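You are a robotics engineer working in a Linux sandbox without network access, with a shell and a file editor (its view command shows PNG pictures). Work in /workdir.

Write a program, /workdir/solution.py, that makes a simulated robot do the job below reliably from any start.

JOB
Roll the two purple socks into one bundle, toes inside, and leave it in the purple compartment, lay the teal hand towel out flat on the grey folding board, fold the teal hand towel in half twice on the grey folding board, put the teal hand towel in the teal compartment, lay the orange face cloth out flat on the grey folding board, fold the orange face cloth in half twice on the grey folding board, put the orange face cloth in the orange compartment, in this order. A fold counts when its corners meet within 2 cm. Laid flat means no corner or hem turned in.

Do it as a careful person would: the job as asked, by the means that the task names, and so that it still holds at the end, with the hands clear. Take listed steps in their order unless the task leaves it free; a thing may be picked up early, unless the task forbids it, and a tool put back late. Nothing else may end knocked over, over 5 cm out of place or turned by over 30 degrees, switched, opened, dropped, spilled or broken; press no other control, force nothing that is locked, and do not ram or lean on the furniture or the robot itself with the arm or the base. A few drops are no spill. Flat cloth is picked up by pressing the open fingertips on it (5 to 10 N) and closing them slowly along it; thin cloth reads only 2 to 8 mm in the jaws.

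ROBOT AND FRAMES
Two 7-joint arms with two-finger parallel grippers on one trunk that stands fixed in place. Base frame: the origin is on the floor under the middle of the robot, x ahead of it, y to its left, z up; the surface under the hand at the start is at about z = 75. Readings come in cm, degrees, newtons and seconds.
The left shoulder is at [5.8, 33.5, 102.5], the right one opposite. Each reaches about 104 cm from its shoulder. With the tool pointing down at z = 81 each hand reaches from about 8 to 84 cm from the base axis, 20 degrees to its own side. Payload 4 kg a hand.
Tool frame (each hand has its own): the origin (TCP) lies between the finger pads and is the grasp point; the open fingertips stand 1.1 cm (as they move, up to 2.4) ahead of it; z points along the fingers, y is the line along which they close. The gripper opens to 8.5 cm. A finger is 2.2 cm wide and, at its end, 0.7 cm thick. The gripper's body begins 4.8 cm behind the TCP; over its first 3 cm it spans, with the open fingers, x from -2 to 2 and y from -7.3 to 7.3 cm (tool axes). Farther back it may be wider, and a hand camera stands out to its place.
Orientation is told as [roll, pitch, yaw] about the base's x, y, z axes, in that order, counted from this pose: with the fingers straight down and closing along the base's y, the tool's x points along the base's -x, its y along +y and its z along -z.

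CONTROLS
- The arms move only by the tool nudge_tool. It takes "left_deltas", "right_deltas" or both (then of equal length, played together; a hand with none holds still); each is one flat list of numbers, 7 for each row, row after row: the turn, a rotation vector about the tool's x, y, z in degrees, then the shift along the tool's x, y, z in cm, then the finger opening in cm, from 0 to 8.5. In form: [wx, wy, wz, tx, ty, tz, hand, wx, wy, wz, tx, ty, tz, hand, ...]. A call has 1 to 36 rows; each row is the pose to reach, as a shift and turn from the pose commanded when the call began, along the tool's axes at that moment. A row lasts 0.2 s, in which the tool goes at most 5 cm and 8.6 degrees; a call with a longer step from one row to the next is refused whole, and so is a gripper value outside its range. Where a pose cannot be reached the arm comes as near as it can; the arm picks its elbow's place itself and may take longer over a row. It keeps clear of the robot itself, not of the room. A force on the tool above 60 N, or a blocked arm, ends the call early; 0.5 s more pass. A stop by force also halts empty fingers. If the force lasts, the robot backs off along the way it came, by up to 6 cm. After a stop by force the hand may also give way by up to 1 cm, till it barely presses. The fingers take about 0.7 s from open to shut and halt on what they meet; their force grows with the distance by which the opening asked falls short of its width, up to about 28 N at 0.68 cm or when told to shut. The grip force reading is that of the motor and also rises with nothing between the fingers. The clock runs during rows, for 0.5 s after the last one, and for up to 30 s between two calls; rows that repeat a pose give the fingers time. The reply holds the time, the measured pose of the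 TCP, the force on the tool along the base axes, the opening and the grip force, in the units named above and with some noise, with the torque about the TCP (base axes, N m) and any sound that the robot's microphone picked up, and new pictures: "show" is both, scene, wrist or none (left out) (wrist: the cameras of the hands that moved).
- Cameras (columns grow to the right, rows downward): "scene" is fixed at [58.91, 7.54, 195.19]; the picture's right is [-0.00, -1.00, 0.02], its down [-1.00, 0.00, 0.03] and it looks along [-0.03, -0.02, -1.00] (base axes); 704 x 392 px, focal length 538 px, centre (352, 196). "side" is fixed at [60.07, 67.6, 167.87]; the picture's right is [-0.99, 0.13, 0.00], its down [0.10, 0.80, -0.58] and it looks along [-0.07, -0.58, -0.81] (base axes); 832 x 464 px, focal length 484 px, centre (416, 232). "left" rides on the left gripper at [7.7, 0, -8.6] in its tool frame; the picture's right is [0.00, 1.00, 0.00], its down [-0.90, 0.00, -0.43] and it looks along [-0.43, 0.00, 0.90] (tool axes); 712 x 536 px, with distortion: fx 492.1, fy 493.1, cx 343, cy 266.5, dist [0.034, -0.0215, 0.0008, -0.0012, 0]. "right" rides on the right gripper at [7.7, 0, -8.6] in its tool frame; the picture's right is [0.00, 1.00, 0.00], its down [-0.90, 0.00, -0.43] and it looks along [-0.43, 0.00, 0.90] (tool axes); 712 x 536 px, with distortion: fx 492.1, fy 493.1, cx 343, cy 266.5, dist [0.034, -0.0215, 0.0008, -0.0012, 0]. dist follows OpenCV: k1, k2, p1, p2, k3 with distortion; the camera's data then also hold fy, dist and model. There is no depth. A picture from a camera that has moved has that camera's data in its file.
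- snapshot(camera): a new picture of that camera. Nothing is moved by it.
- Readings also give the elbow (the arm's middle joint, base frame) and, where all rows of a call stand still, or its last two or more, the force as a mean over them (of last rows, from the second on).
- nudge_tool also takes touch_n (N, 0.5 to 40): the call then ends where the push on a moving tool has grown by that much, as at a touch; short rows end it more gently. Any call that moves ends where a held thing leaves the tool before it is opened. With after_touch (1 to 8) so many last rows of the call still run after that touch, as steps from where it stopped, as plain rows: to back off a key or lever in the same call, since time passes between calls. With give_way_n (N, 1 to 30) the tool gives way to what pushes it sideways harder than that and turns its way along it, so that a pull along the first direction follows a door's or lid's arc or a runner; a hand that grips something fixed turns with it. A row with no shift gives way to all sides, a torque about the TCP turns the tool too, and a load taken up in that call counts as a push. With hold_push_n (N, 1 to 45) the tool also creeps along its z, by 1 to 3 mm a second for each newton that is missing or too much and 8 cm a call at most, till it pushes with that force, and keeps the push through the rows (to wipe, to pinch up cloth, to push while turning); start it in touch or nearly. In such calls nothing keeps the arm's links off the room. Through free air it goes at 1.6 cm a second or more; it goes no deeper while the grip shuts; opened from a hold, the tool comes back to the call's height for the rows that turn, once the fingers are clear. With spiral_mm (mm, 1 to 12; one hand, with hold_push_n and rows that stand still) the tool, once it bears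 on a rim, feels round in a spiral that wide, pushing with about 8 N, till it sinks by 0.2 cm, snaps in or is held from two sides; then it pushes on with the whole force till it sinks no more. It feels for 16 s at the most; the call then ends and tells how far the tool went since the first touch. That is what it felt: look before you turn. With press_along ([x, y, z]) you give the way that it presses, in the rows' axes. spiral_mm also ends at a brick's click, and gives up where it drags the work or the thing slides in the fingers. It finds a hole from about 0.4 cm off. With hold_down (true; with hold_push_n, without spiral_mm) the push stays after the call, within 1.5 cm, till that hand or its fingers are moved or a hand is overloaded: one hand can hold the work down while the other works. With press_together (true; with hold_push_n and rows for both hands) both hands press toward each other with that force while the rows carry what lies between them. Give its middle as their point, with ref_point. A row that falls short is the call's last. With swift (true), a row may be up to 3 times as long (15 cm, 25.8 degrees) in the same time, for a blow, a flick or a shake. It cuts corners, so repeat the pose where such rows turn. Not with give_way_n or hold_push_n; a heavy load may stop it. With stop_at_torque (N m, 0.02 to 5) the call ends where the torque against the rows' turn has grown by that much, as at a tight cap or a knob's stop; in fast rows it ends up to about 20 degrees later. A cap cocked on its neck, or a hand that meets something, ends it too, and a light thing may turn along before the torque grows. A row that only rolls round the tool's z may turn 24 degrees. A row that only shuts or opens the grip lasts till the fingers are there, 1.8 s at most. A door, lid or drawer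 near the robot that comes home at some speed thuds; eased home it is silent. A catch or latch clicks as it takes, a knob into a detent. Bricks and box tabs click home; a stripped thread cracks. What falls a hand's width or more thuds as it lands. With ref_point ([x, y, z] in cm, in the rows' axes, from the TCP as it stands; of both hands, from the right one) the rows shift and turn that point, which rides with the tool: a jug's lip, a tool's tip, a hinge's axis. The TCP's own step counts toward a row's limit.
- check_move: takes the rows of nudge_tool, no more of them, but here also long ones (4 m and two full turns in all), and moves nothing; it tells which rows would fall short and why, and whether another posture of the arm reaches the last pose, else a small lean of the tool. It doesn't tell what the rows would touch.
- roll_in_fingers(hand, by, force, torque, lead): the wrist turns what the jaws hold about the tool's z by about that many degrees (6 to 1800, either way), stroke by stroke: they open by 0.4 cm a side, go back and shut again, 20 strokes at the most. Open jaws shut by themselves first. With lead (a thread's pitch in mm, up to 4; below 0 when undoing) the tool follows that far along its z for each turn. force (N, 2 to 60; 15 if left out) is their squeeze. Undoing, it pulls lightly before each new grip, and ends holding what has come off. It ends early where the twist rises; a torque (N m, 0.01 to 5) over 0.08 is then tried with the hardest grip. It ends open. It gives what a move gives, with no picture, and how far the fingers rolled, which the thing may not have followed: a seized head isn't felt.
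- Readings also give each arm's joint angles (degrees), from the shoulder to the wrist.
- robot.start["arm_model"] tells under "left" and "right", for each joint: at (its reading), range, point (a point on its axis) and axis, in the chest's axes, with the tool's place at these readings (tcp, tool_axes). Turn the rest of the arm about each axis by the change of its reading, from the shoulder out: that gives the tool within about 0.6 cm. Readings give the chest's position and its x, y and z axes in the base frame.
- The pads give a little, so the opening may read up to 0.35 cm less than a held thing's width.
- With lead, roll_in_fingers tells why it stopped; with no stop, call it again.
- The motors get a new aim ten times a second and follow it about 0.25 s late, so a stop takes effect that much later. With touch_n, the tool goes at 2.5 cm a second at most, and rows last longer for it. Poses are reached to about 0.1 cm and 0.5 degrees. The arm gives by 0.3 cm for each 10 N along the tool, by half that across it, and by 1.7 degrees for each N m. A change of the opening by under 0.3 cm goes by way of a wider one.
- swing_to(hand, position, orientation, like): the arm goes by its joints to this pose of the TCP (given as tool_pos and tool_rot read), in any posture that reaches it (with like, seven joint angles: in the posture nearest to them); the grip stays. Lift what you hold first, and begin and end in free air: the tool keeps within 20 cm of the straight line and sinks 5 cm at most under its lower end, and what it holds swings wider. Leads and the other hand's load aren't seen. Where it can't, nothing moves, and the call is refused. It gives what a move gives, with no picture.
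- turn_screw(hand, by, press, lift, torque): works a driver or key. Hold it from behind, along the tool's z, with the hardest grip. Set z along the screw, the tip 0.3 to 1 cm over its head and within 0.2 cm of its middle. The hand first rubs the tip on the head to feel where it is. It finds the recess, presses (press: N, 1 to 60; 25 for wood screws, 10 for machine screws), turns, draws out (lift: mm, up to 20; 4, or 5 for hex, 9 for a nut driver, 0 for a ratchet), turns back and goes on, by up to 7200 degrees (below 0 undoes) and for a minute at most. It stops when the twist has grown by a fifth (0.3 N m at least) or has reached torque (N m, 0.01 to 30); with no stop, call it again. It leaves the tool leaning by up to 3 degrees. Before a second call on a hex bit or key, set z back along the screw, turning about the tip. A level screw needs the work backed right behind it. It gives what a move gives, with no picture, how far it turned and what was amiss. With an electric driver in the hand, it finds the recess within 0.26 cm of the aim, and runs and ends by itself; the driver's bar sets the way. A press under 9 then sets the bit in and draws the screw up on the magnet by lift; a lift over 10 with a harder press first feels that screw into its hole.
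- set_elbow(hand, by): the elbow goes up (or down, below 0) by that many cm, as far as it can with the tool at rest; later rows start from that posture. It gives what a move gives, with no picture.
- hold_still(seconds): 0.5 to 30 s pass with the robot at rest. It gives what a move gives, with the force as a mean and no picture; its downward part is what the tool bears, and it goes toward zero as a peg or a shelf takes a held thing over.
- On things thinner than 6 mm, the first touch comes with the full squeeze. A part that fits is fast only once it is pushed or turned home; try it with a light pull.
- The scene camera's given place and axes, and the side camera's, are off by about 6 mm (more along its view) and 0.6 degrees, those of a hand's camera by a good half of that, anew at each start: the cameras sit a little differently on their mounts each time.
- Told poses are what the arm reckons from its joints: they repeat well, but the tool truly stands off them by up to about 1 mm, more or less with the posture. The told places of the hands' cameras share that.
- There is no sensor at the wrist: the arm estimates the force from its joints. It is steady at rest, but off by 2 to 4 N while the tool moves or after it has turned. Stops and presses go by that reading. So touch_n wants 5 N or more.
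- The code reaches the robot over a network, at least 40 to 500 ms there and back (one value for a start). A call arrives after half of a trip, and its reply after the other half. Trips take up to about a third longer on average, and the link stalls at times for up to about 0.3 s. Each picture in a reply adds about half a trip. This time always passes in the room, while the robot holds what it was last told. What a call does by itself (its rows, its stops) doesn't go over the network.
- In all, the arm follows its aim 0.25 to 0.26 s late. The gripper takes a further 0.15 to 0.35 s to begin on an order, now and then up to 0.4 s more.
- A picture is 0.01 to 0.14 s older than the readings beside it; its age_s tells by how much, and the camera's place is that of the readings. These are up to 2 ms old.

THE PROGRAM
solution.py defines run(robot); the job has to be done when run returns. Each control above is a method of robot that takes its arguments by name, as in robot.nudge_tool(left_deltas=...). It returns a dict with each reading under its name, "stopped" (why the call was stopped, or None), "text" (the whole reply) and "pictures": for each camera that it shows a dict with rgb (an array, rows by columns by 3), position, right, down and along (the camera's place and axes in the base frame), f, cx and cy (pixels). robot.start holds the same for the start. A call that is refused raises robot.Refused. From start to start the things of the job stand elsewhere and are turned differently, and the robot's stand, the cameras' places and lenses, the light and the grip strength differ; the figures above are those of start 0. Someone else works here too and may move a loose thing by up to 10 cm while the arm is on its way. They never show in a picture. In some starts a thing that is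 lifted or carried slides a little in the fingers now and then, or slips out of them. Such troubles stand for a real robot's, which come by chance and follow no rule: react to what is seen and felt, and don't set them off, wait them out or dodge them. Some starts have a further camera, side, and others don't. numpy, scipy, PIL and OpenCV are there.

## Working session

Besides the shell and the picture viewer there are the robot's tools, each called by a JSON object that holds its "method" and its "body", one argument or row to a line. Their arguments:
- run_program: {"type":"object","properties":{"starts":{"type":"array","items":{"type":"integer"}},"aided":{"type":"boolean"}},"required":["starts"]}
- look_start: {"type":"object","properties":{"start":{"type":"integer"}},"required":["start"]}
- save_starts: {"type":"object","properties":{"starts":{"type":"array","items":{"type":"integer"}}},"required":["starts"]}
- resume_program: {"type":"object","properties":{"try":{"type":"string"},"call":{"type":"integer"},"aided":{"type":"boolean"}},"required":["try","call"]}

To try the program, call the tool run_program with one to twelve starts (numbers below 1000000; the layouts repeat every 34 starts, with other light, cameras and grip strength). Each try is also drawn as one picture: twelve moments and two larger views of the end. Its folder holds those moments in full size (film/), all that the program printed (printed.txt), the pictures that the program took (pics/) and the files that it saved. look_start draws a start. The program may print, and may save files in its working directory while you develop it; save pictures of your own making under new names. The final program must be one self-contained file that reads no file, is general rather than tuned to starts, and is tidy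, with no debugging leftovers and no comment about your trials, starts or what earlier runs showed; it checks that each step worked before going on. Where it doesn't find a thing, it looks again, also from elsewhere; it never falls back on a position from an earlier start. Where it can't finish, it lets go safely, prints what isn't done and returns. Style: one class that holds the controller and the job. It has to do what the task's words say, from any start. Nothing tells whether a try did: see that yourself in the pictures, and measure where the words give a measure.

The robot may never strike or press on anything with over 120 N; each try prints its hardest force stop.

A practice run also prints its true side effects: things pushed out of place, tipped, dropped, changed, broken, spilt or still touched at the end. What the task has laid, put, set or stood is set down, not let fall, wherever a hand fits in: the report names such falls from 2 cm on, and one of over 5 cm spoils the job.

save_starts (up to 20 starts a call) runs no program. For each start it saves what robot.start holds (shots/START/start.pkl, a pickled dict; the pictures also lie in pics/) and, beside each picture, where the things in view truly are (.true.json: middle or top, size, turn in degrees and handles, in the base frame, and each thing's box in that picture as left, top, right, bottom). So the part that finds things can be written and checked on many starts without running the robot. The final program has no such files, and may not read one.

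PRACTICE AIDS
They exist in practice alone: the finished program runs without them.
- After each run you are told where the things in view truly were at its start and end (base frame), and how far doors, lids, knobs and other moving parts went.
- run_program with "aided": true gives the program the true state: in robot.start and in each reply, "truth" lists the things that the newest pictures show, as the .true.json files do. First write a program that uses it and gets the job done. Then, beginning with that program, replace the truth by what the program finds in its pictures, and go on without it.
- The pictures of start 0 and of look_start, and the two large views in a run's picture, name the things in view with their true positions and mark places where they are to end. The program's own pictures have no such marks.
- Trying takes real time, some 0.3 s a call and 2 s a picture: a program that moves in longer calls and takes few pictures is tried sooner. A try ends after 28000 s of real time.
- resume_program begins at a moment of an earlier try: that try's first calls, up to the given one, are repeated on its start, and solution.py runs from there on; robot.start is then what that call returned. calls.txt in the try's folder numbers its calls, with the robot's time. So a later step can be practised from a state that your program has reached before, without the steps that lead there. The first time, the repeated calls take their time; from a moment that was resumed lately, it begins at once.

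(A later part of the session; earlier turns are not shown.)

View /workdir/pics/m.jpg

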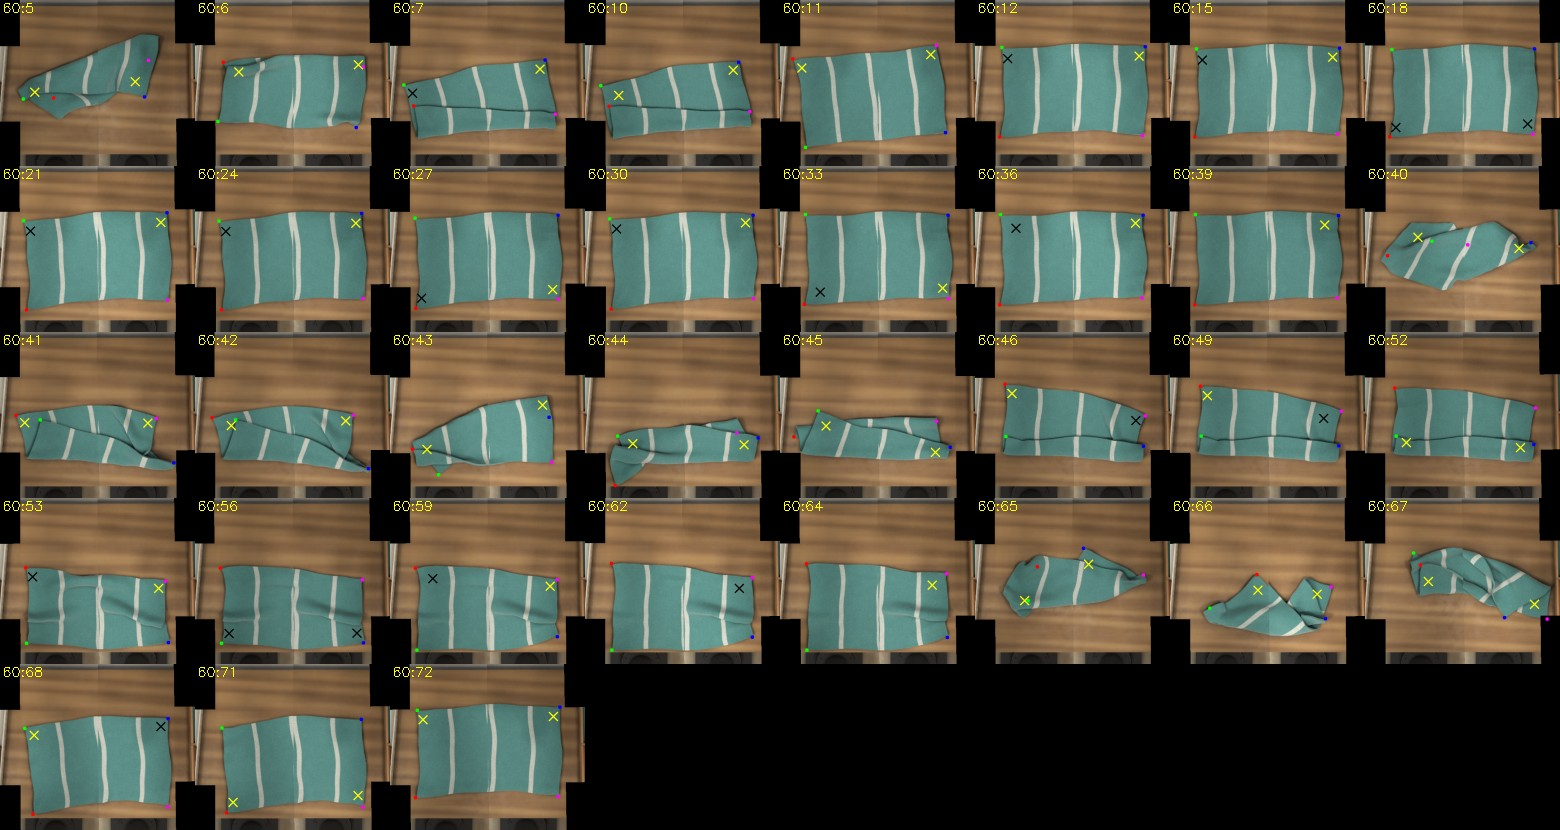

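View /workdir/pics/m2.jpg

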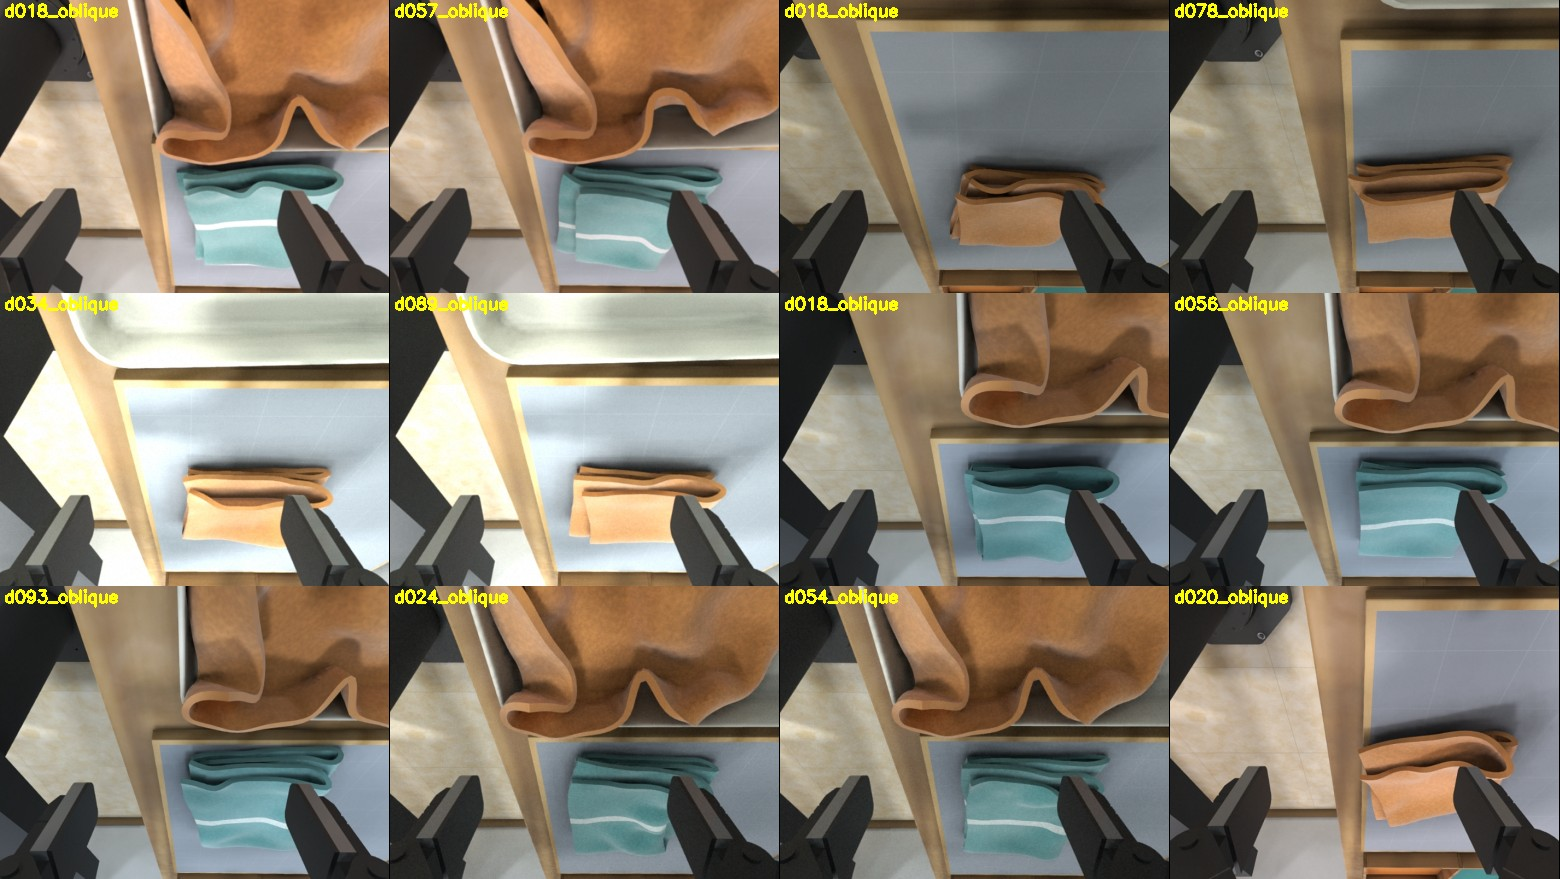

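```bash
cd /workdir/dev; wc -l *.py; cat a_head.py b_arm.py
```

```text
   148 a_head.py
    11 ana.py
    19 ana2.py
    30 ana3.py
    10 ana4.py
    10 ana5.py
    26 ana6.py
   193 b_arm.py
   265 c_see.py
    13 crop.py
    15 crop2.py
   114 d_socks.py
    73 dev.py
    29 e5.py
    44 e6.py
    34 e7.py
    31 e8.py
   156 e9.py
   210 e_cloth.py
   193 f_fold.py
    45 fake.py
    36 g_job.py
    13 mk_table.py
    13 mont.py
    14 pinches.py
    18 plans.py
    15 sheet.py
    19 sheet2.py
    13 show_top.py
    16 t_bin.py
    26 t_choice.py
    25 t_corner.py
    12 t_corner2.py
    18 t_corner3.py
    17 t_fake.py
    17 t_fake2.py
    27 t_fit.py
    22 t_fit2.py
    52 t_fit3.py
    18 t_pair.py
    22 t_set.py
    13 t_spot.py
    31 t_top.py
    18 t_top2.py
     1 table.py
    11 truth.py
    43 v1.py
    22 v2.py
  2221 total
"""Roll a pair of socks, fold two cloths and sort all three into their compartments.

All places are in the folding board's frame: the origin on the middle of its top,
u away from the robot, v to the left, z up, in cm.
"""
import re

import cv2
import numpy as np
from scipy import ndimage, optimize
from scipy.spatial.transform import Rotation

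HANDS = ('left', 'right')
SIDE = {'left': 1, 'right': -1}
OPEN = 8.5
UP = np.array([0.0, 0.0, 1.0])
DOWN = np.diag([-1.0, 1.0, -1.0])
CAMERA = np.array([7.7, 0.0, -8.6])
CAMERA_AIM = np.array([-0.43, 0.0, 0.903])
POSTURE = (0, 35, -20, 80, 0, 70)

MAT = (18.5, 21.45)
BACK = 19.6
FLOOR = -0.7
CLOTH_SIZE = {'teal': (39.5, 24.5), 'orange': (24.5, 24.5)}
DRAG_OUT, DRAG_BACK = (0, 0.45, 0.75, 1), (0, 0.2, 0.4, 1)
HAND_HULL = ((0, 5.0, -6, 1.5), (0, -5.0, -6, 1.5), (7.7, 0, -9, 3.5), (0, 0, -14, 5.0), (0, 0, -31, 6.5))

CELL = 0.1
U, V = np.meshgrid(np.arange(24, -26, -CELL), np.arange(64, -64, -CELL), indexing='ij')
GRID = np.stack([U, V, 0 * U], -1)
ON_MAT = (np.abs(U) < MAT[0] - 0.6) & (np.abs(V) < MAT[1] - 0.6)
AT_BOARD = (np.abs(U) < MAT[0] + 5.5) & (np.abs(V) < MAT[1] + 3)


class GaveUp(Exception):
    pass


def vec(*values):
    return np.array(values, float)


def at(point, z):
    return vec(point[0], point[1], z)


def length(v):
    return float(np.linalg.norm(v))


def unit(v):
    return v / max(length(v), 1e-9)


def way(degrees):
    return vec(np.cos(np.radians(degrees)), np.sin(np.radians(degrees)), 0)


def heading(v):
    return float(np.degrees(np.arctan2(v[1], v[0])))


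def wrap(degrees, around=0.0, period=360.0):
    return (degrees - around + period / 2) % period - period / 2 + around


def turn(axis, degrees):
    return Rotation.from_rotvec(unit(axis) * np.radians(degrees)).as_matrix()


def tilt(toward, degrees):
    """The turn that makes downward fingers point toward a heading."""
    return turn(way(toward - 90), degrees)


def attitude(yaw, lean=0.0, toward=0.0):
    return tilt(toward, lean) @ turn(UP, yaw) @ DOWN


def angle_between(a, b):
    return float(np.degrees(Rotation.from_matrix(a.T @ b).magnitude()))


def tip_ahead(opening):
    return 2.4 - 1.3 * (opening / OPEN) ** 2


def over(tip, axes, opening):
    """The TCP that puts the fingertips' middle over tip and their lowest edge at its height."""
    low = 1.0 * abs(axes[2, 0]) + (opening / 2 + 0.6) * abs(axes[2, 1])
    return tip + low * UP - tip_ahead(opening) * axes[:, 2]


def cell(points):
    """The plan's rows and columns at these points."""
    return tuple(np.clip(np.round((GRID[0, 0, k] - points[..., k]) / CELL).astype(int), 0, U.shape[k] - 1) for k in (0, 1))


def disc(radius):
    size = 2 * round(radius / CELL) + 1
    return cv2.getStructuringElement(cv2.MORPH_ELLIPSE, (size, size))


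def morph(mask, how, radius):
    return cv2.morphologyEx(mask.astype('u1'), how, disc(radius)) > 0


def area(mask):
    return float(mask.sum()) * CELL ** 2


def blobs(mask, least):
    """The mask's connected parts of at least that area, holes filled, the largest first."""
    labels, count = ndimage.label(mask)
    sizes = np.bincount(labels.ravel(), minlength=count + 1)[1:] * CELL ** 2
    return [ndimage.binary_fill_holes(labels == k + 1) for k in np.argsort(-sizes) if sizes[k] >= least]


def resample(line, step):
    run = np.r_[0, np.cumsum(np.linalg.norm(np.diff(line, axis=0), axis=1))]
    return np.stack([np.interp(np.arange(0, run[-1], step), run, column) for column in line.T], -1)


def outline(mask):
    """The mask's rim, anticlockwise, one point a millimetre."""
    rim = max(cv2.findContours(mask.astype('u1'), cv2.RETR_EXTERNAL, cv2.CHAIN_APPROX_NONE)[0], key=len)[:, 0]
    rim = ndimage.gaussian_filter1d(GRID[rim[:, 1], rim[:, 0]], 1.5, axis=0, mode='wrap')
    rim = resample(np.vstack([rim, rim[:1]]), 0.1)
    return rim if np.cross(rim, np.roll(rim, -1, 0))[:, 2].sum() > 0 else rim[::-1]


def box(mask):
    """The corners of a roughly oblong mask: near left, near right, far right, far left."""
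    rim = outline(mask)
    yaw = wrap(cv2.minAreaRect(rim[:, :2].astype('f4'))[2], 0, 90)
    return np.array([rim[np.argmax(rim @ way(yaw + a))] + 0.15 * way(yaw + a) for a in (135, 225, 315, 45)])


def facing(corners, k):
    """The two directions in which an oblong's near corner k faces: toward the robot and to the side."""
    return np.array([unit(corners[:2].sum(0) - corners[2:].sum(0)), unit(corners[[k, 3 - k]].sum(0) - corners[[1 - k, 2 + k]].sum(0))])


def widest(points):
    return float(np.linalg.norm(points[:, None] - points, axis=-1).max())



class Job:
    def __init__(self, robot):
        self.robot = robot
        self.state = dict(robot.start)
        self.grip = {hand: OPEN for hand in HANDS}
        self.origin, self.axes = np.zeros(3), np.eye(3)
        self.mount = {hand: np.zeros(6) for hand in HANDS}
        self.white = {}
        self.bins = {}
        self.last_held, self.missed = [], []

    # Arms

    def pos(self, hand):
        return self.axes.T @ (vec(*self.state[hand + '_tool_pos']) - self.origin)

    def rot(self, hand):
        told = Rotation.from_euler('xyz', self.state[hand + '_tool_rot'], degrees=True)
        return self.axes.T @ told.as_matrix() @ DOWN

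    def tip(self, hand):
        return self.pos(hand) + tip_ahead(self.grip[hand]) * self.rot(hand)[:, 2]

    def holds(self, hand):
        return self.grip[hand] == 0 and self.state[hand + '_opening'] > 0.09

    def local(self, *point):
        return self.axes.T @ (vec(*point) - self.origin)

    def shoulder(self, hand):
        return self.local(6.0, 33.5 * SIDE[hand], 102.5)

    def nearer_hand(self, *points):
        return min(HANDS, key=lambda hand: max(length(p - self.shoulder(hand)) for p in points))

    def wrist_yaw(self, hand, yaw, period=360.0):
        """The yaw that equals this one and lies in the middle of what the wrist can turn."""
        middle = 150 if period == 360 else 75
        return wrap(yaw, middle * SIDE[hand] - heading(self.axes[:, 0]), period)

    def reaches(self, hand, point, axes):
        """Whether the arm gets there: elbow up, wrist neither straight nor at its stop, hand clear of the wall."""
        if any(point[0] + axes[0] @ ball[:3] + ball[3] > BACK for ball in HAND_HULL):
            return False
        arm = point - 31.0 * axes[:, 2] - self.shoulder(hand)
        span = length(arm)
        if not 30 < span < 71.5 or length(arm - 42 * UP) < 37:
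            return False
        along = arm / span
        rise = unit(UP - along * along[2])
        bend = np.arccos((span ** 2 + 31.4 ** 2 - 42.1 ** 2) / (2 * span * 31.4))
        forearm = along * np.cos(bend) - rise * np.sin(bend)
        beneath = -along * np.sin(bend) - rise * np.cos(bend)
        return forearm @ axes[:, 2] > -0.3 and beneath @ axes[:, 2] > 0.2

    def fit(self, hand, tip, axes, opening=0.0):
        """A pose with the fingertips at tip, leaning only as far from axes as the arm's reach demands."""
        outward = heading(tip - self.shoulder(hand))
        for lean in range(0, 64, 2):
            leans = [turn(axes[:, 1], s * lean) for s in (1, -1)] + [tilt(outward, s * max(lean - 8, 0)) for s in (1, -1)]
            for option in leans:
                pose = over(tip, option @ axes, opening), option @ axes
                if self.reaches(hand, *pose):
                    return pose
        axes = tilt(outward, 50) @ axes
        return over(tip, axes, opening), axes

    def call(self, name, **args):
        reply = getattr(self.robot, name)(**args)
        self.state.update(reply, pictures=reply.get('pictures') or {})
        return reply

    def move(self, paths, step=4.6, spin=8.2, show=None, retries=3, **options):
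        """Take the hands through their waypoints (position, axes, opening; None or nothing keeps one)."""
        now = {h: (self.pos(h), self.rot(h), self.grip[h]) for h in paths}
        base, rows = dict(now), {h: [] for h in paths}
        for k in range(max(map(len, paths.values()))):
            goal, count = {}, 1
            for h, path in paths.items():
                given = (tuple(path[k]) if k < len(path) else ()) + (None,) * 3
                goal[h] = tuple(old if new is None else new for old, new in zip(now[h], given))
                count = max(count, length(goal[h][0] - now[h][0]) / step, angle_between(now[h][1], goal[h][1]) / spin)
            count = int(np.ceil(count - 1e-6))
            for h in paths:
                (p0, r0, g0), (p1, r1, g1) = now[h], goal[h]
                swing = Rotation.from_matrix(r0.T @ r1).as_rotvec()
                for f in np.arange(1, count + 1) / count:
                    rows[h].append((p0 + f * (p1 - p0), r0 @ Rotation.from_rotvec(f * swing).as_matrix(), g0 + f * (g1 - g0)))
            now = goal
        total, first = len(next(iter(rows.values()))), 0
        while first < total:
            last = first + 1
            while last < min(total, first + 36) and all(angle_between(base[h][1], rows[h][last][1]) < 170 for h in paths):
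                last += 1
            args = dict(options, show=show) if show and last == total else dict(options)
            for h in paths:
                p0, r0, _ = base[h]
                flat = []
                for p, r, g in rows[h][first:last]:
                    flat += [*Rotation.from_matrix(r0.T @ r).as_rotvec(degrees=True), *(r0.T @ (p - p0)), np.clip(g, 0, OPEN)]
                args[h + '_deltas'] = [round(float(x), 4) for x in flat]
                base[h] = rows[h][last - 1]
                self.grip[h] = base[h][2]
            stopped = self.call('nudge_tool', **args)['stopped']
            if stopped:
                row = re.search(r'row (\d+)', stopped)
                done = min(first + int(row.group(1)), last) - 1 if row else first
                for h in paths:
                    self.grip[h] = rows[h][done][2]
                if 'left the tool' not in stopped or not retries:
                    return False
                rest = {h: rows[h][done:] for h in paths}
                if 'hold_push_n' in options:
                    rest = {h: [(at(p, self.pos(h)[2]), r, g) for p, r, g in rest[h]] for h in paths}
                return self.move(rest, step * 1.02, spin * 1.02, show, retries - 1, **options)
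            if any(length(self.pos(h) - base[h][0]) > 2.5 for h in paths):
                return False
            first = last
        return True

    def swing(self, hand, point, axes):
        """Go by the joints to a pose, in the posture that leaves the arm the most room."""
        world = self.axes @ axes
        yaw = wrap(heading(world[:, 1]) - 90, 150 * SIDE[hand])
        try:
            self.call('swing_to', hand=hand, position=(self.axes @ point + self.origin).tolist(),
                      orientation=Rotation.from_matrix(world @ DOWN).as_euler('xyz', degrees=True).tolist(),
                      like=[*POSTURE, 150 - yaw * SIDE[hand]])
        except self.robot.Refused:
            return False
        return True

    def wound_up(self, hand):
        joints = self.state[hand + '_joint angles']
        yaw = wrap(heading((self.axes @ self.rot(hand))[:, 1]) - 90, 150 * SIDE[hand])
        return (abs(joints[2] - POSTURE[2]) > 55 or abs(joints[4]) > 80 or joints[5] < 0
                or abs(joints[6] + yaw * SIDE[hand] - 150) > 130)

    def travel(self, poses, clear=11.0, show=None):
        """Bring empty hands to these poses (position, axes, opening), passing well above the table."""
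        paths = {}
        for h, (point, axes, opening) in poses.items():
            here, held = self.pos(h), self.rot(h)
            start, end = at(here, max(here[2], clear)), at(point, max(point[2], clear))
            yaws = [self.wrist_yaw(h, heading(r[:, 1]) - 90) for r in (held, axes)]
            half = (yaws[1] - yaws[0]) / 2
            one, other = turn(UP, half) @ held, turn(UP, -half) @ axes
            upright = Rotation.from_matrix([one, other]).mean().as_matrix()
            aim = unit(held[:, 2] + axes[:, 2])
            normal = np.cross(upright[:, 2], aim)
            midway = turn(normal + 1e-9, np.degrees(np.arcsin(min(length(normal), 1)))) @ upright
            paths[h] = [(start,), ((start + end) / 2, midway, opening), (end, axes), (point,), ()]
        arrived = self.move(paths, step=9, spin=17, swift=True, show=show)
        astray = [h for h in poses if self.wound_up(h) or length(self.pos(h) - poses[h][0]) > 1
                  or angle_between(self.rot(h), poses[h][1]) > 4]
        if astray or not arrived:
            for h in astray:
                if self.pos(h)[2] < clear + 4:
                    self.move({h: [(at(self.pos(h), clear + 4),)]})
                self.swing(h, at(poses[h][0], max(poses[h][0][2], clear + 4)), poses[h][1])
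            arrived = self.move({h: [poses[h], ()] for h in poses}, show=show)
        return arrived

    def pinch(self, grips, watch=None, push=7.5):
        """Press the open fingertips on cloth and close them; grips: tip, axes, opening and a shift while closing.

        With watch (colour, mask) it first looks whether the thing still lies as it was seen.
        """
        poses = {h: self.fit(h, tip, axes, width) for h, (tip, axes, width, _) in grips.items()}
        if not self.travel({h: (p + 7 * UP, r, grips[h][2]) for h, (p, r) in poses.items()}, show='wrist' if watch else None):
            return False
        if watch and self.moved(list(grips), *watch):
            return False
        if not self.move({h: [(p + 2 * UP,), (p + 0.9 * UP,), (p + 0.3 * UP,)] for h, (p, r) in poses.items()}, step=3):
            return False
        paths = {}
        for h, (_, _, width, shift) in grips.items():
            shift = shift if length(shift) else 0.35 * poses[h][1][:, 0]
            closing = [(self.pos(h) + f * shift, None, (1 - f) * width) for f in np.arange(1, 8) / 7]
            paths[h] = [()] * 4 + closing + [()] * 2
        self.move(paths, hold_push_n=push, show='wrist')
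        return all(self.holds(h) for h in grips)

    def let_go(self, hands, width=3.0, shift=0 * UP, away=0 * UP):
        """Open while shifting, slide off and rise."""
        paths = {}
        for h in hands:
            p = self.pos(h) + shift
            paths[h] = [(p - shift / 2, None, width / 2), (p, None, width), (), (), (p + away + 0.6 * UP,), (p + 1.2 * away + 3 * UP,),
                        (p + 1.2 * away + 6 * UP,)]
        self.move(paths, step=3)
```

```bash
cd /workdir/dev; cat c_see.py
```

```text
    # Pictures

    def camera(self, name, corrected=True):
        """A camera's last picture with its place and axes (right, down, along) in the board's frame."""
        picture = self.state['pictures'][name]
        axes = self.axes.T @ np.stack([picture[k] for k in ('right', 'down', 'along')], 1)
        place = self.local(*picture['position'])
        if corrected and name in self.mount:
            place, axes = self.remounted(place, axes, self.mount[name])
        return picture, place, axes

    @staticmethod
    def remounted(place, axes, error):
        return place + axes @ error[:3], axes @ Rotation.from_rotvec(error[3:], degrees=True).as_matrix()

    def sample(self, name, points, corrected=True):
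        """What a camera shows at these points: log colour, and how steeply each is seen (0 where it isn't)."""
        picture, place, axes = self.camera(name, corrected)
        rays = (points - place).astype('f4')
        x, y, depth = np.moveaxis(rays @ axes.astype('f4'), -1, 0)
        x, y = (np.clip(k / np.maximum(depth, 1e-3), -3, 3) for k in (x, y))
        r2 = x * x + y * y
        seen = (depth > 1) & (r2 < 2.5)
        if name in HANDS:
            seen &= (y < 0.09) | (np.abs(x) < 0.27) & (self.grip[name] > 8)
        if 'dist' in picture:
            k1, k2, p1, p2, k3 = map(float, picture['dist'])
            q = 1 + r2 * (k1 + r2 * (k2 + r2 * k3))
            x, y = x * q + 2 * p1 * x * y + p2 * (r2 + 2 * x * x), y * q + p1 * (r2 + 2 * y * y) + 2 * p2 * x * y
        col, row = picture['cx'] + picture['f'] * x, picture['cy'] + picture.get('fy', picture['f']) * y
        height, width = picture['rgb'].shape[:2]
        seen &= (col > 1) & (col < width - 2) & (row > 1) & (row < height - 2)
        smooth = cv2.GaussianBlur(picture['rgb'].astype('f4'), (0, 0), 0.7)
        colour = np.log(cv2.remap(smooth, col.astype('f4'), row.astype('f4'), cv2.INTER_LINEAR) + 4)
        return colour - self.white.get(name, 0), seen * -rays[..., 2] / np.linalg.norm(rays, axis=-1)

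    def chart(self, cameras, z, anew=True):
        """Join the cameras' last pictures into one plan of the table at height z, with the mat's grey as zero."""
        if anew:
            self.plan, self.steep, self.crease = np.zeros(GRID.shape, 'f4'), np.zeros(U.shape, 'f4'), np.zeros(U.shape, 'f4')
        for name in cameras:
            colour, steep = self.sample(name, GRID + z * UP)
            better, both = steep > self.steep, (np.minimum(steep, self.steep) > 0.7)
            if area(both) > 50:
                colour += np.median(self.plan[both] - colour[both])
            self.plan[better] = colour[better]
            self.crease[better] = ndimage.gaussian_gradient_magnitude(colour.mean(-1), 1.0)[better] / CELL
            self.steep = np.maximum(self.steep, steep)
        self.seen = self.steep > 0

    def tints(self):
        r, g, b = np.moveaxis(cv2.GaussianBlur(self.plan, (0, 0), 0.8), -1, 0)
        return r - g, b - g, g

    def coloured(self, colour):
        """Where the plan shows the colour of the socks or of one of the cloths."""
        red, blue, light = self.tints()
        if colour == 'purple':
            mask = (red + blue > 0.3) & (red > 0.05) & (blue > 0.12)
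        elif colour == 'orange':
            mask = (red - blue > np.where(ON_MAT, 0.5, 0.8)) & (red > 0.2)
        else:
            mask = (red < -0.2) & (blue > -0.25)
        mask = morph(mask & self.seen & (light > -2.2), cv2.MORPH_OPEN, 0.15)
        if colour == 'teal' and mask.any():
            total, weight = (cv2.blur(k.astype('f4'), (41, 41)) for k in (light * mask, mask))
            mask |= morph(mask, cv2.MORPH_CLOSE, 1.5) & (light > total / (weight + 1e-6) + 0.12)
        return mask

    def eye(self, hand, target, height):
        """A pose from which the hand's camera looks at target, from straight above if the arm reaches."""
        target, yaw = at(target, 0), 90 * SIDE[hand]
        outward = heading(target - self.shoulder(hand))
        for lean in sorted(range(-30, 66, 3), key=abs):
            axes = tilt(outward, lean) @ attitude(yaw, 25.5, -yaw)
            point = target - axes @ (height * CAMERA_AIM + CAMERA)
            if self.reaches(hand, point, axes):
                break
        return point, axes, OPEN

    def park(self, hand):
        return self.eye(hand, vec(np.clip(self.local(52, 0, 0)[0], -12, 0), 33 * SIDE[hand]), 38)

    def look(self, z, targets=(vec(-2, 18), vec(-2, -18)), height=39.0):
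        """Chart the board with both hands' cameras."""
        self.travel({h: self.eye(h, target, height) for h, target in zip(HANDS, targets)}, show='wrist')
        self.need_pictures(HANDS)
        self.chart(HANDS, z)

    def look_at(self, hand, target, z, height=36.0, anew=True):
        """Chart a place with one hand's camera; the other hand makes room."""
        poses = {h: self.eye(h, target, height) if h == hand else self.park(h) for h in HANDS}
        self.travel(poses, show='wrist')
        self.need_pictures([hand])
        self.chart([hand], z, anew)

    def need_pictures(self, cameras):
        pictures = dict(self.state.get('pictures') or {})
        for name in cameras:
            if name not in pictures:
                pictures.update(self.call('snapshot', camera=name)['pictures'])
        self.state['pictures'] = pictures

    def moved(self, hands, colour, mask):
        """Whether the hands' cameras show a thing to lie otherwise than in mask."""
        self.need_pictures(hands)
        self.chart(hands, 0.6)
        near = np.zeros(U.shape, bool)
        for h in hands:
            near |= np.linalg.norm(GRID - at(self.tip(h), 0), axis=-1) < 8
        return area(morph((self.coloured(colour) != mask) & near & self.seen, cv2.MORPH_OPEN, 0.8)) > 6

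    # Finding the board and the compartments

    def survey(self):
        for hand in HANDS:
            if self.wound_up(hand):
                self.swing(hand, self.pos(hand), self.rot(hand))
        self.state['pictures'] = self.robot.start['pictures']
        if not self.spot_board():
            for hand in HANDS:
                self.swing(hand, vec(38, 48 * SIDE[hand], 108), attitude(45 * SIDE[hand]))
            self.state['pictures'] = {}
            self.need_pictures(self.robot.start['pictures'])
            if not self.spot_board():
                raise GaveUp('the folding board was not found')
        self.touch_board()
        self.calibrate()

    def spot_board(self):
        """Find roughly, by the fixed cameras, a grey oblong with purple on it and wood round it."""
        x, y = np.meshgrid(np.arange(0, 130, 0.5), np.arange(-110, 130, 0.5), indexing='ij')
        fixed = [name for name in self.state['pictures'] if name not in HANDS]
        warm, purple = np.zeros(x.shape, 'f4'), np.zeros(x.shape, 'f4')
        for name in fixed:
            colour, steep = self.sample(name, np.stack([x, y, 0 * x + 76], -1))
            r, g, b = np.moveaxis(colour, -1, 0)
            warm += (r - b > 0.2) * (steep > 0) / len(fixed)
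            purple += (r + b - 2 * g > 0.3) * (b > g) * (steep > 0) / len(fixed)
        best = (0.0,)
        dx, dy = np.meshgrid(*[np.arange(-32, 32.1, 0.5)] * 2, indexing='ij')
        for yaw in range(-88, 90, 2):
            c, s, _ = way(yaw)
            out = np.maximum(np.abs(dx * c + dy * s) - MAT[0], np.abs(dy * c - dx * s) - MAT[1]) + 0.5
            ring, brim, inside = ((k / k.sum()).astype('f4') for k in ((out > 0) & (out < 2.5), (out <= 0) & (out > -2.5), out <= 0))
            score = cv2.filter2D(warm, -1, ring - brim - inside) + cv2.filter2D(purple, -1, inside)
            k = np.unravel_index(np.argmax(score), score.shape)
            best = max(best, (float(score[k]), x[k], y[k], yaw))
        self.spot_score = best[0]
        if best[0] < 0.45:
            return False
        self.origin, self.axes = vec(best[1], best[2], 76), turn(UP, best[3])
        for name in fixed:
            self.balance(name)
        self.chart(fixed[:1], 0)
        return True

    def balance(self, name):
        """Take the colour in which a camera shows the mat as its white."""
        self.white.pop(name, None)
        colour, steep = self.sample(name, GRID[::5, ::5])
        r, g, b = np.moveaxis(colour, -1, 0)
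        grey = ON_MAT[::5, ::5] & (steep > 0) & (np.abs(r + b - 2 * g) < 0.15) & (r - b < 0.15) & (g > 4)
        if grey.sum() > 50:
            self.white[name] = np.median(colour[grey], 0)

    def touch_board(self):
        """Feel the board's height on a bare spot."""
        bare = ndimage.distance_transform_edt(ON_MAT & ~self.coloured('purple')) * CELL
        hand = self.nearer_hand(0 * UP)
        spot = GRID.reshape(-1, 3)[np.argmax(np.minimum(bare, 5) - 0.01 * np.linalg.norm(GRID - self.shoulder(hand), axis=-1))]
        point, axes = self.fit(hand, spot + 2.5 * UP, attitude(90 * SIDE[hand]))
        self.travel({h: (point + 2 * UP, axes, 0) if h == hand else self.park(h) for h in HANDS})
        self.move({hand: [(point,), (), ()]})
        if not self.move({hand: [(point - 6 * UP,)]}, step=0.3, touch_n=7):
            self.move({hand: [()] * 4}, hold_push_n=5)
            self.origin[2] += (self.pos(hand) - over(0 * UP, self.rot(hand), 0))[2]

    def mat_edges(self, hand):
        """Rays, in the camera's axes, to the mat's edges: for each edge its normal and the rays."""
        _, place, axes = self.camera(hand, False)
        across, found = np.arange(-3, 3.01, 0.05), []
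        for k in range(4):
            normal, along = way(90 * k), way(90 * k + 90)
            feet = MAT[k % 2] * normal + np.arange(3 - MAT[1 - k % 2], MAT[1 - k % 2] - 3, 0.5)[:, None] * along
            colour, steep = self.sample(hand, feet[:, None] + across[:, None] * normal, False)
            warmth = ndimage.gaussian_filter1d(colour[..., 0] - colour[..., 2], 1.0, axis=1)
            points = []
            for foot, profile, seen in zip(feet, warmth, steep > 0):
                i = np.argmax(profile > 0.28)
                if 12 < i < len(across) - 8 and seen[i - 12:i + 8].all() and np.abs(profile[i - 12:i - 6]).max() < 0.1:
                    points.append(foot + np.interp(0.28, profile[i - 1:i + 1], across[i - 1:i + 1]) * normal)
            if len(points) > 8:
                found.append((hand, place, axes, k, (np.array(points) - place) @ axes))
        return found

    def calibrate(self):
        """Fit the board's place and the mounting errors of the hands' cameras to the mat's edges in several views."""
        edges = []
        for view in range(3):
            if view == 0:
                poses = {h: self.eye(h, vec(-2, 16 * SIDE[h]), 39) for h in HANDS}
            else:
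                poses = {h: (*self.fit(h, vec((-1, -12)[view - 1], 17 * SIDE[h], 18), attitude((180, 20)[view - 1] * SIDE[h]), OPEN), OPEN)
                         for h in HANDS}
            self.travel(poses, show='wrist')
            self.need_pictures(HANDS)
            for h in HANDS:
                if view == 0:
                    self.balance(h)
                edges += self.mat_edges(h)
        if len({edge[3] for edge in edges}) < 4:
            raise GaveUp('the edges of the folding board were not found')

        def misfit(x):
            parts = [np.r_[8 * (x[3:5] - MAT), x[5:]] * 0.28]
            for hand, place, axes, k, rays in edges:
                place, axes = self.remounted(place, axes, x[5:11] if hand == 'left' else x[11:])
                rays = rays @ axes.T
                hits = place - rays * place[2] / rays[:, 2:]
                parts.append((hits - at(x, 0)) @ way(90 * k + x[2]) - x[3 + k % 2])
            return np.concatenate(parts)

        self.fitted = optimize.least_squares(misfit, np.r_[0, 0, 0, MAT, np.zeros(12)], loss='soft_l1', f_scale=0.08)
        x = self.fitted.x
        self.mount = {'left': x[5:11], 'right': x[11:]}
        self.origin, self.axes = self.origin + self.axes @ at(x, 0), self.axes @ turn(UP, x[2])

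    def compartments(self):
        """The floors of the three compartments in the plan, by colour."""
        red, blue, light = self.tints()
        floors = {'purple': (red + blue > 0.35) & (blue > 0.15), 'teal': (red < -0.3) & (blue > -0.25),
                  'orange': (red - blue > 1.0)}
        found = {}
        for colour, mask in floors.items():
            for part in blobs(morph(mask & self.seen & ~AT_BOARD, cv2.MORPH_OPEN, 0.5), 100):
                _, size, _ = cv2.minAreaRect(outline(part)[:, :2].astype('f4'))
                if area(part) > 0.8 * size[0] * size[1]:
                    found.setdefault(colour, []).append(box(part))
        return found

    def find_sorter(self):
        """Find the three compartments that lie side by side: by a fixed camera or a hand's, then from close by."""
        def side_by_side():
            found = self.compartments()
            for purple in found.get('purple', []):
                near = {c: min(found[c], key=lambda k: length(k.mean(0) - purple.mean(0))) for c in found}
                if len(near) == 3 and all(length(k.mean(0) - purple.mean(0)) < 24 for k in near.values()):
                    return near
            return None

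        self.need_pictures(['scene'])
        self.balance('scene')
        self.chart(['scene'], FLOOR)
        rough = side_by_side()
        places = [(np.min(list(rough.values()), (0, 1)) + np.max(list(rough.values()), (0, 1))) / 2] if rough else []
        for place in places + [vec(0, -42, 0), vec(0, 42, 0)]:
            hand = self.nearer_hand(place)
            for u in (-8.5, 8.5):
                self.look_at(hand, place + vec(u, 2 * SIDE[hand], 0), FLOOR, 40, anew=u < 0)
            self.bins = side_by_side() or rough
            if self.bins:
                return
        raise GaveUp('the compartments were not found')
```

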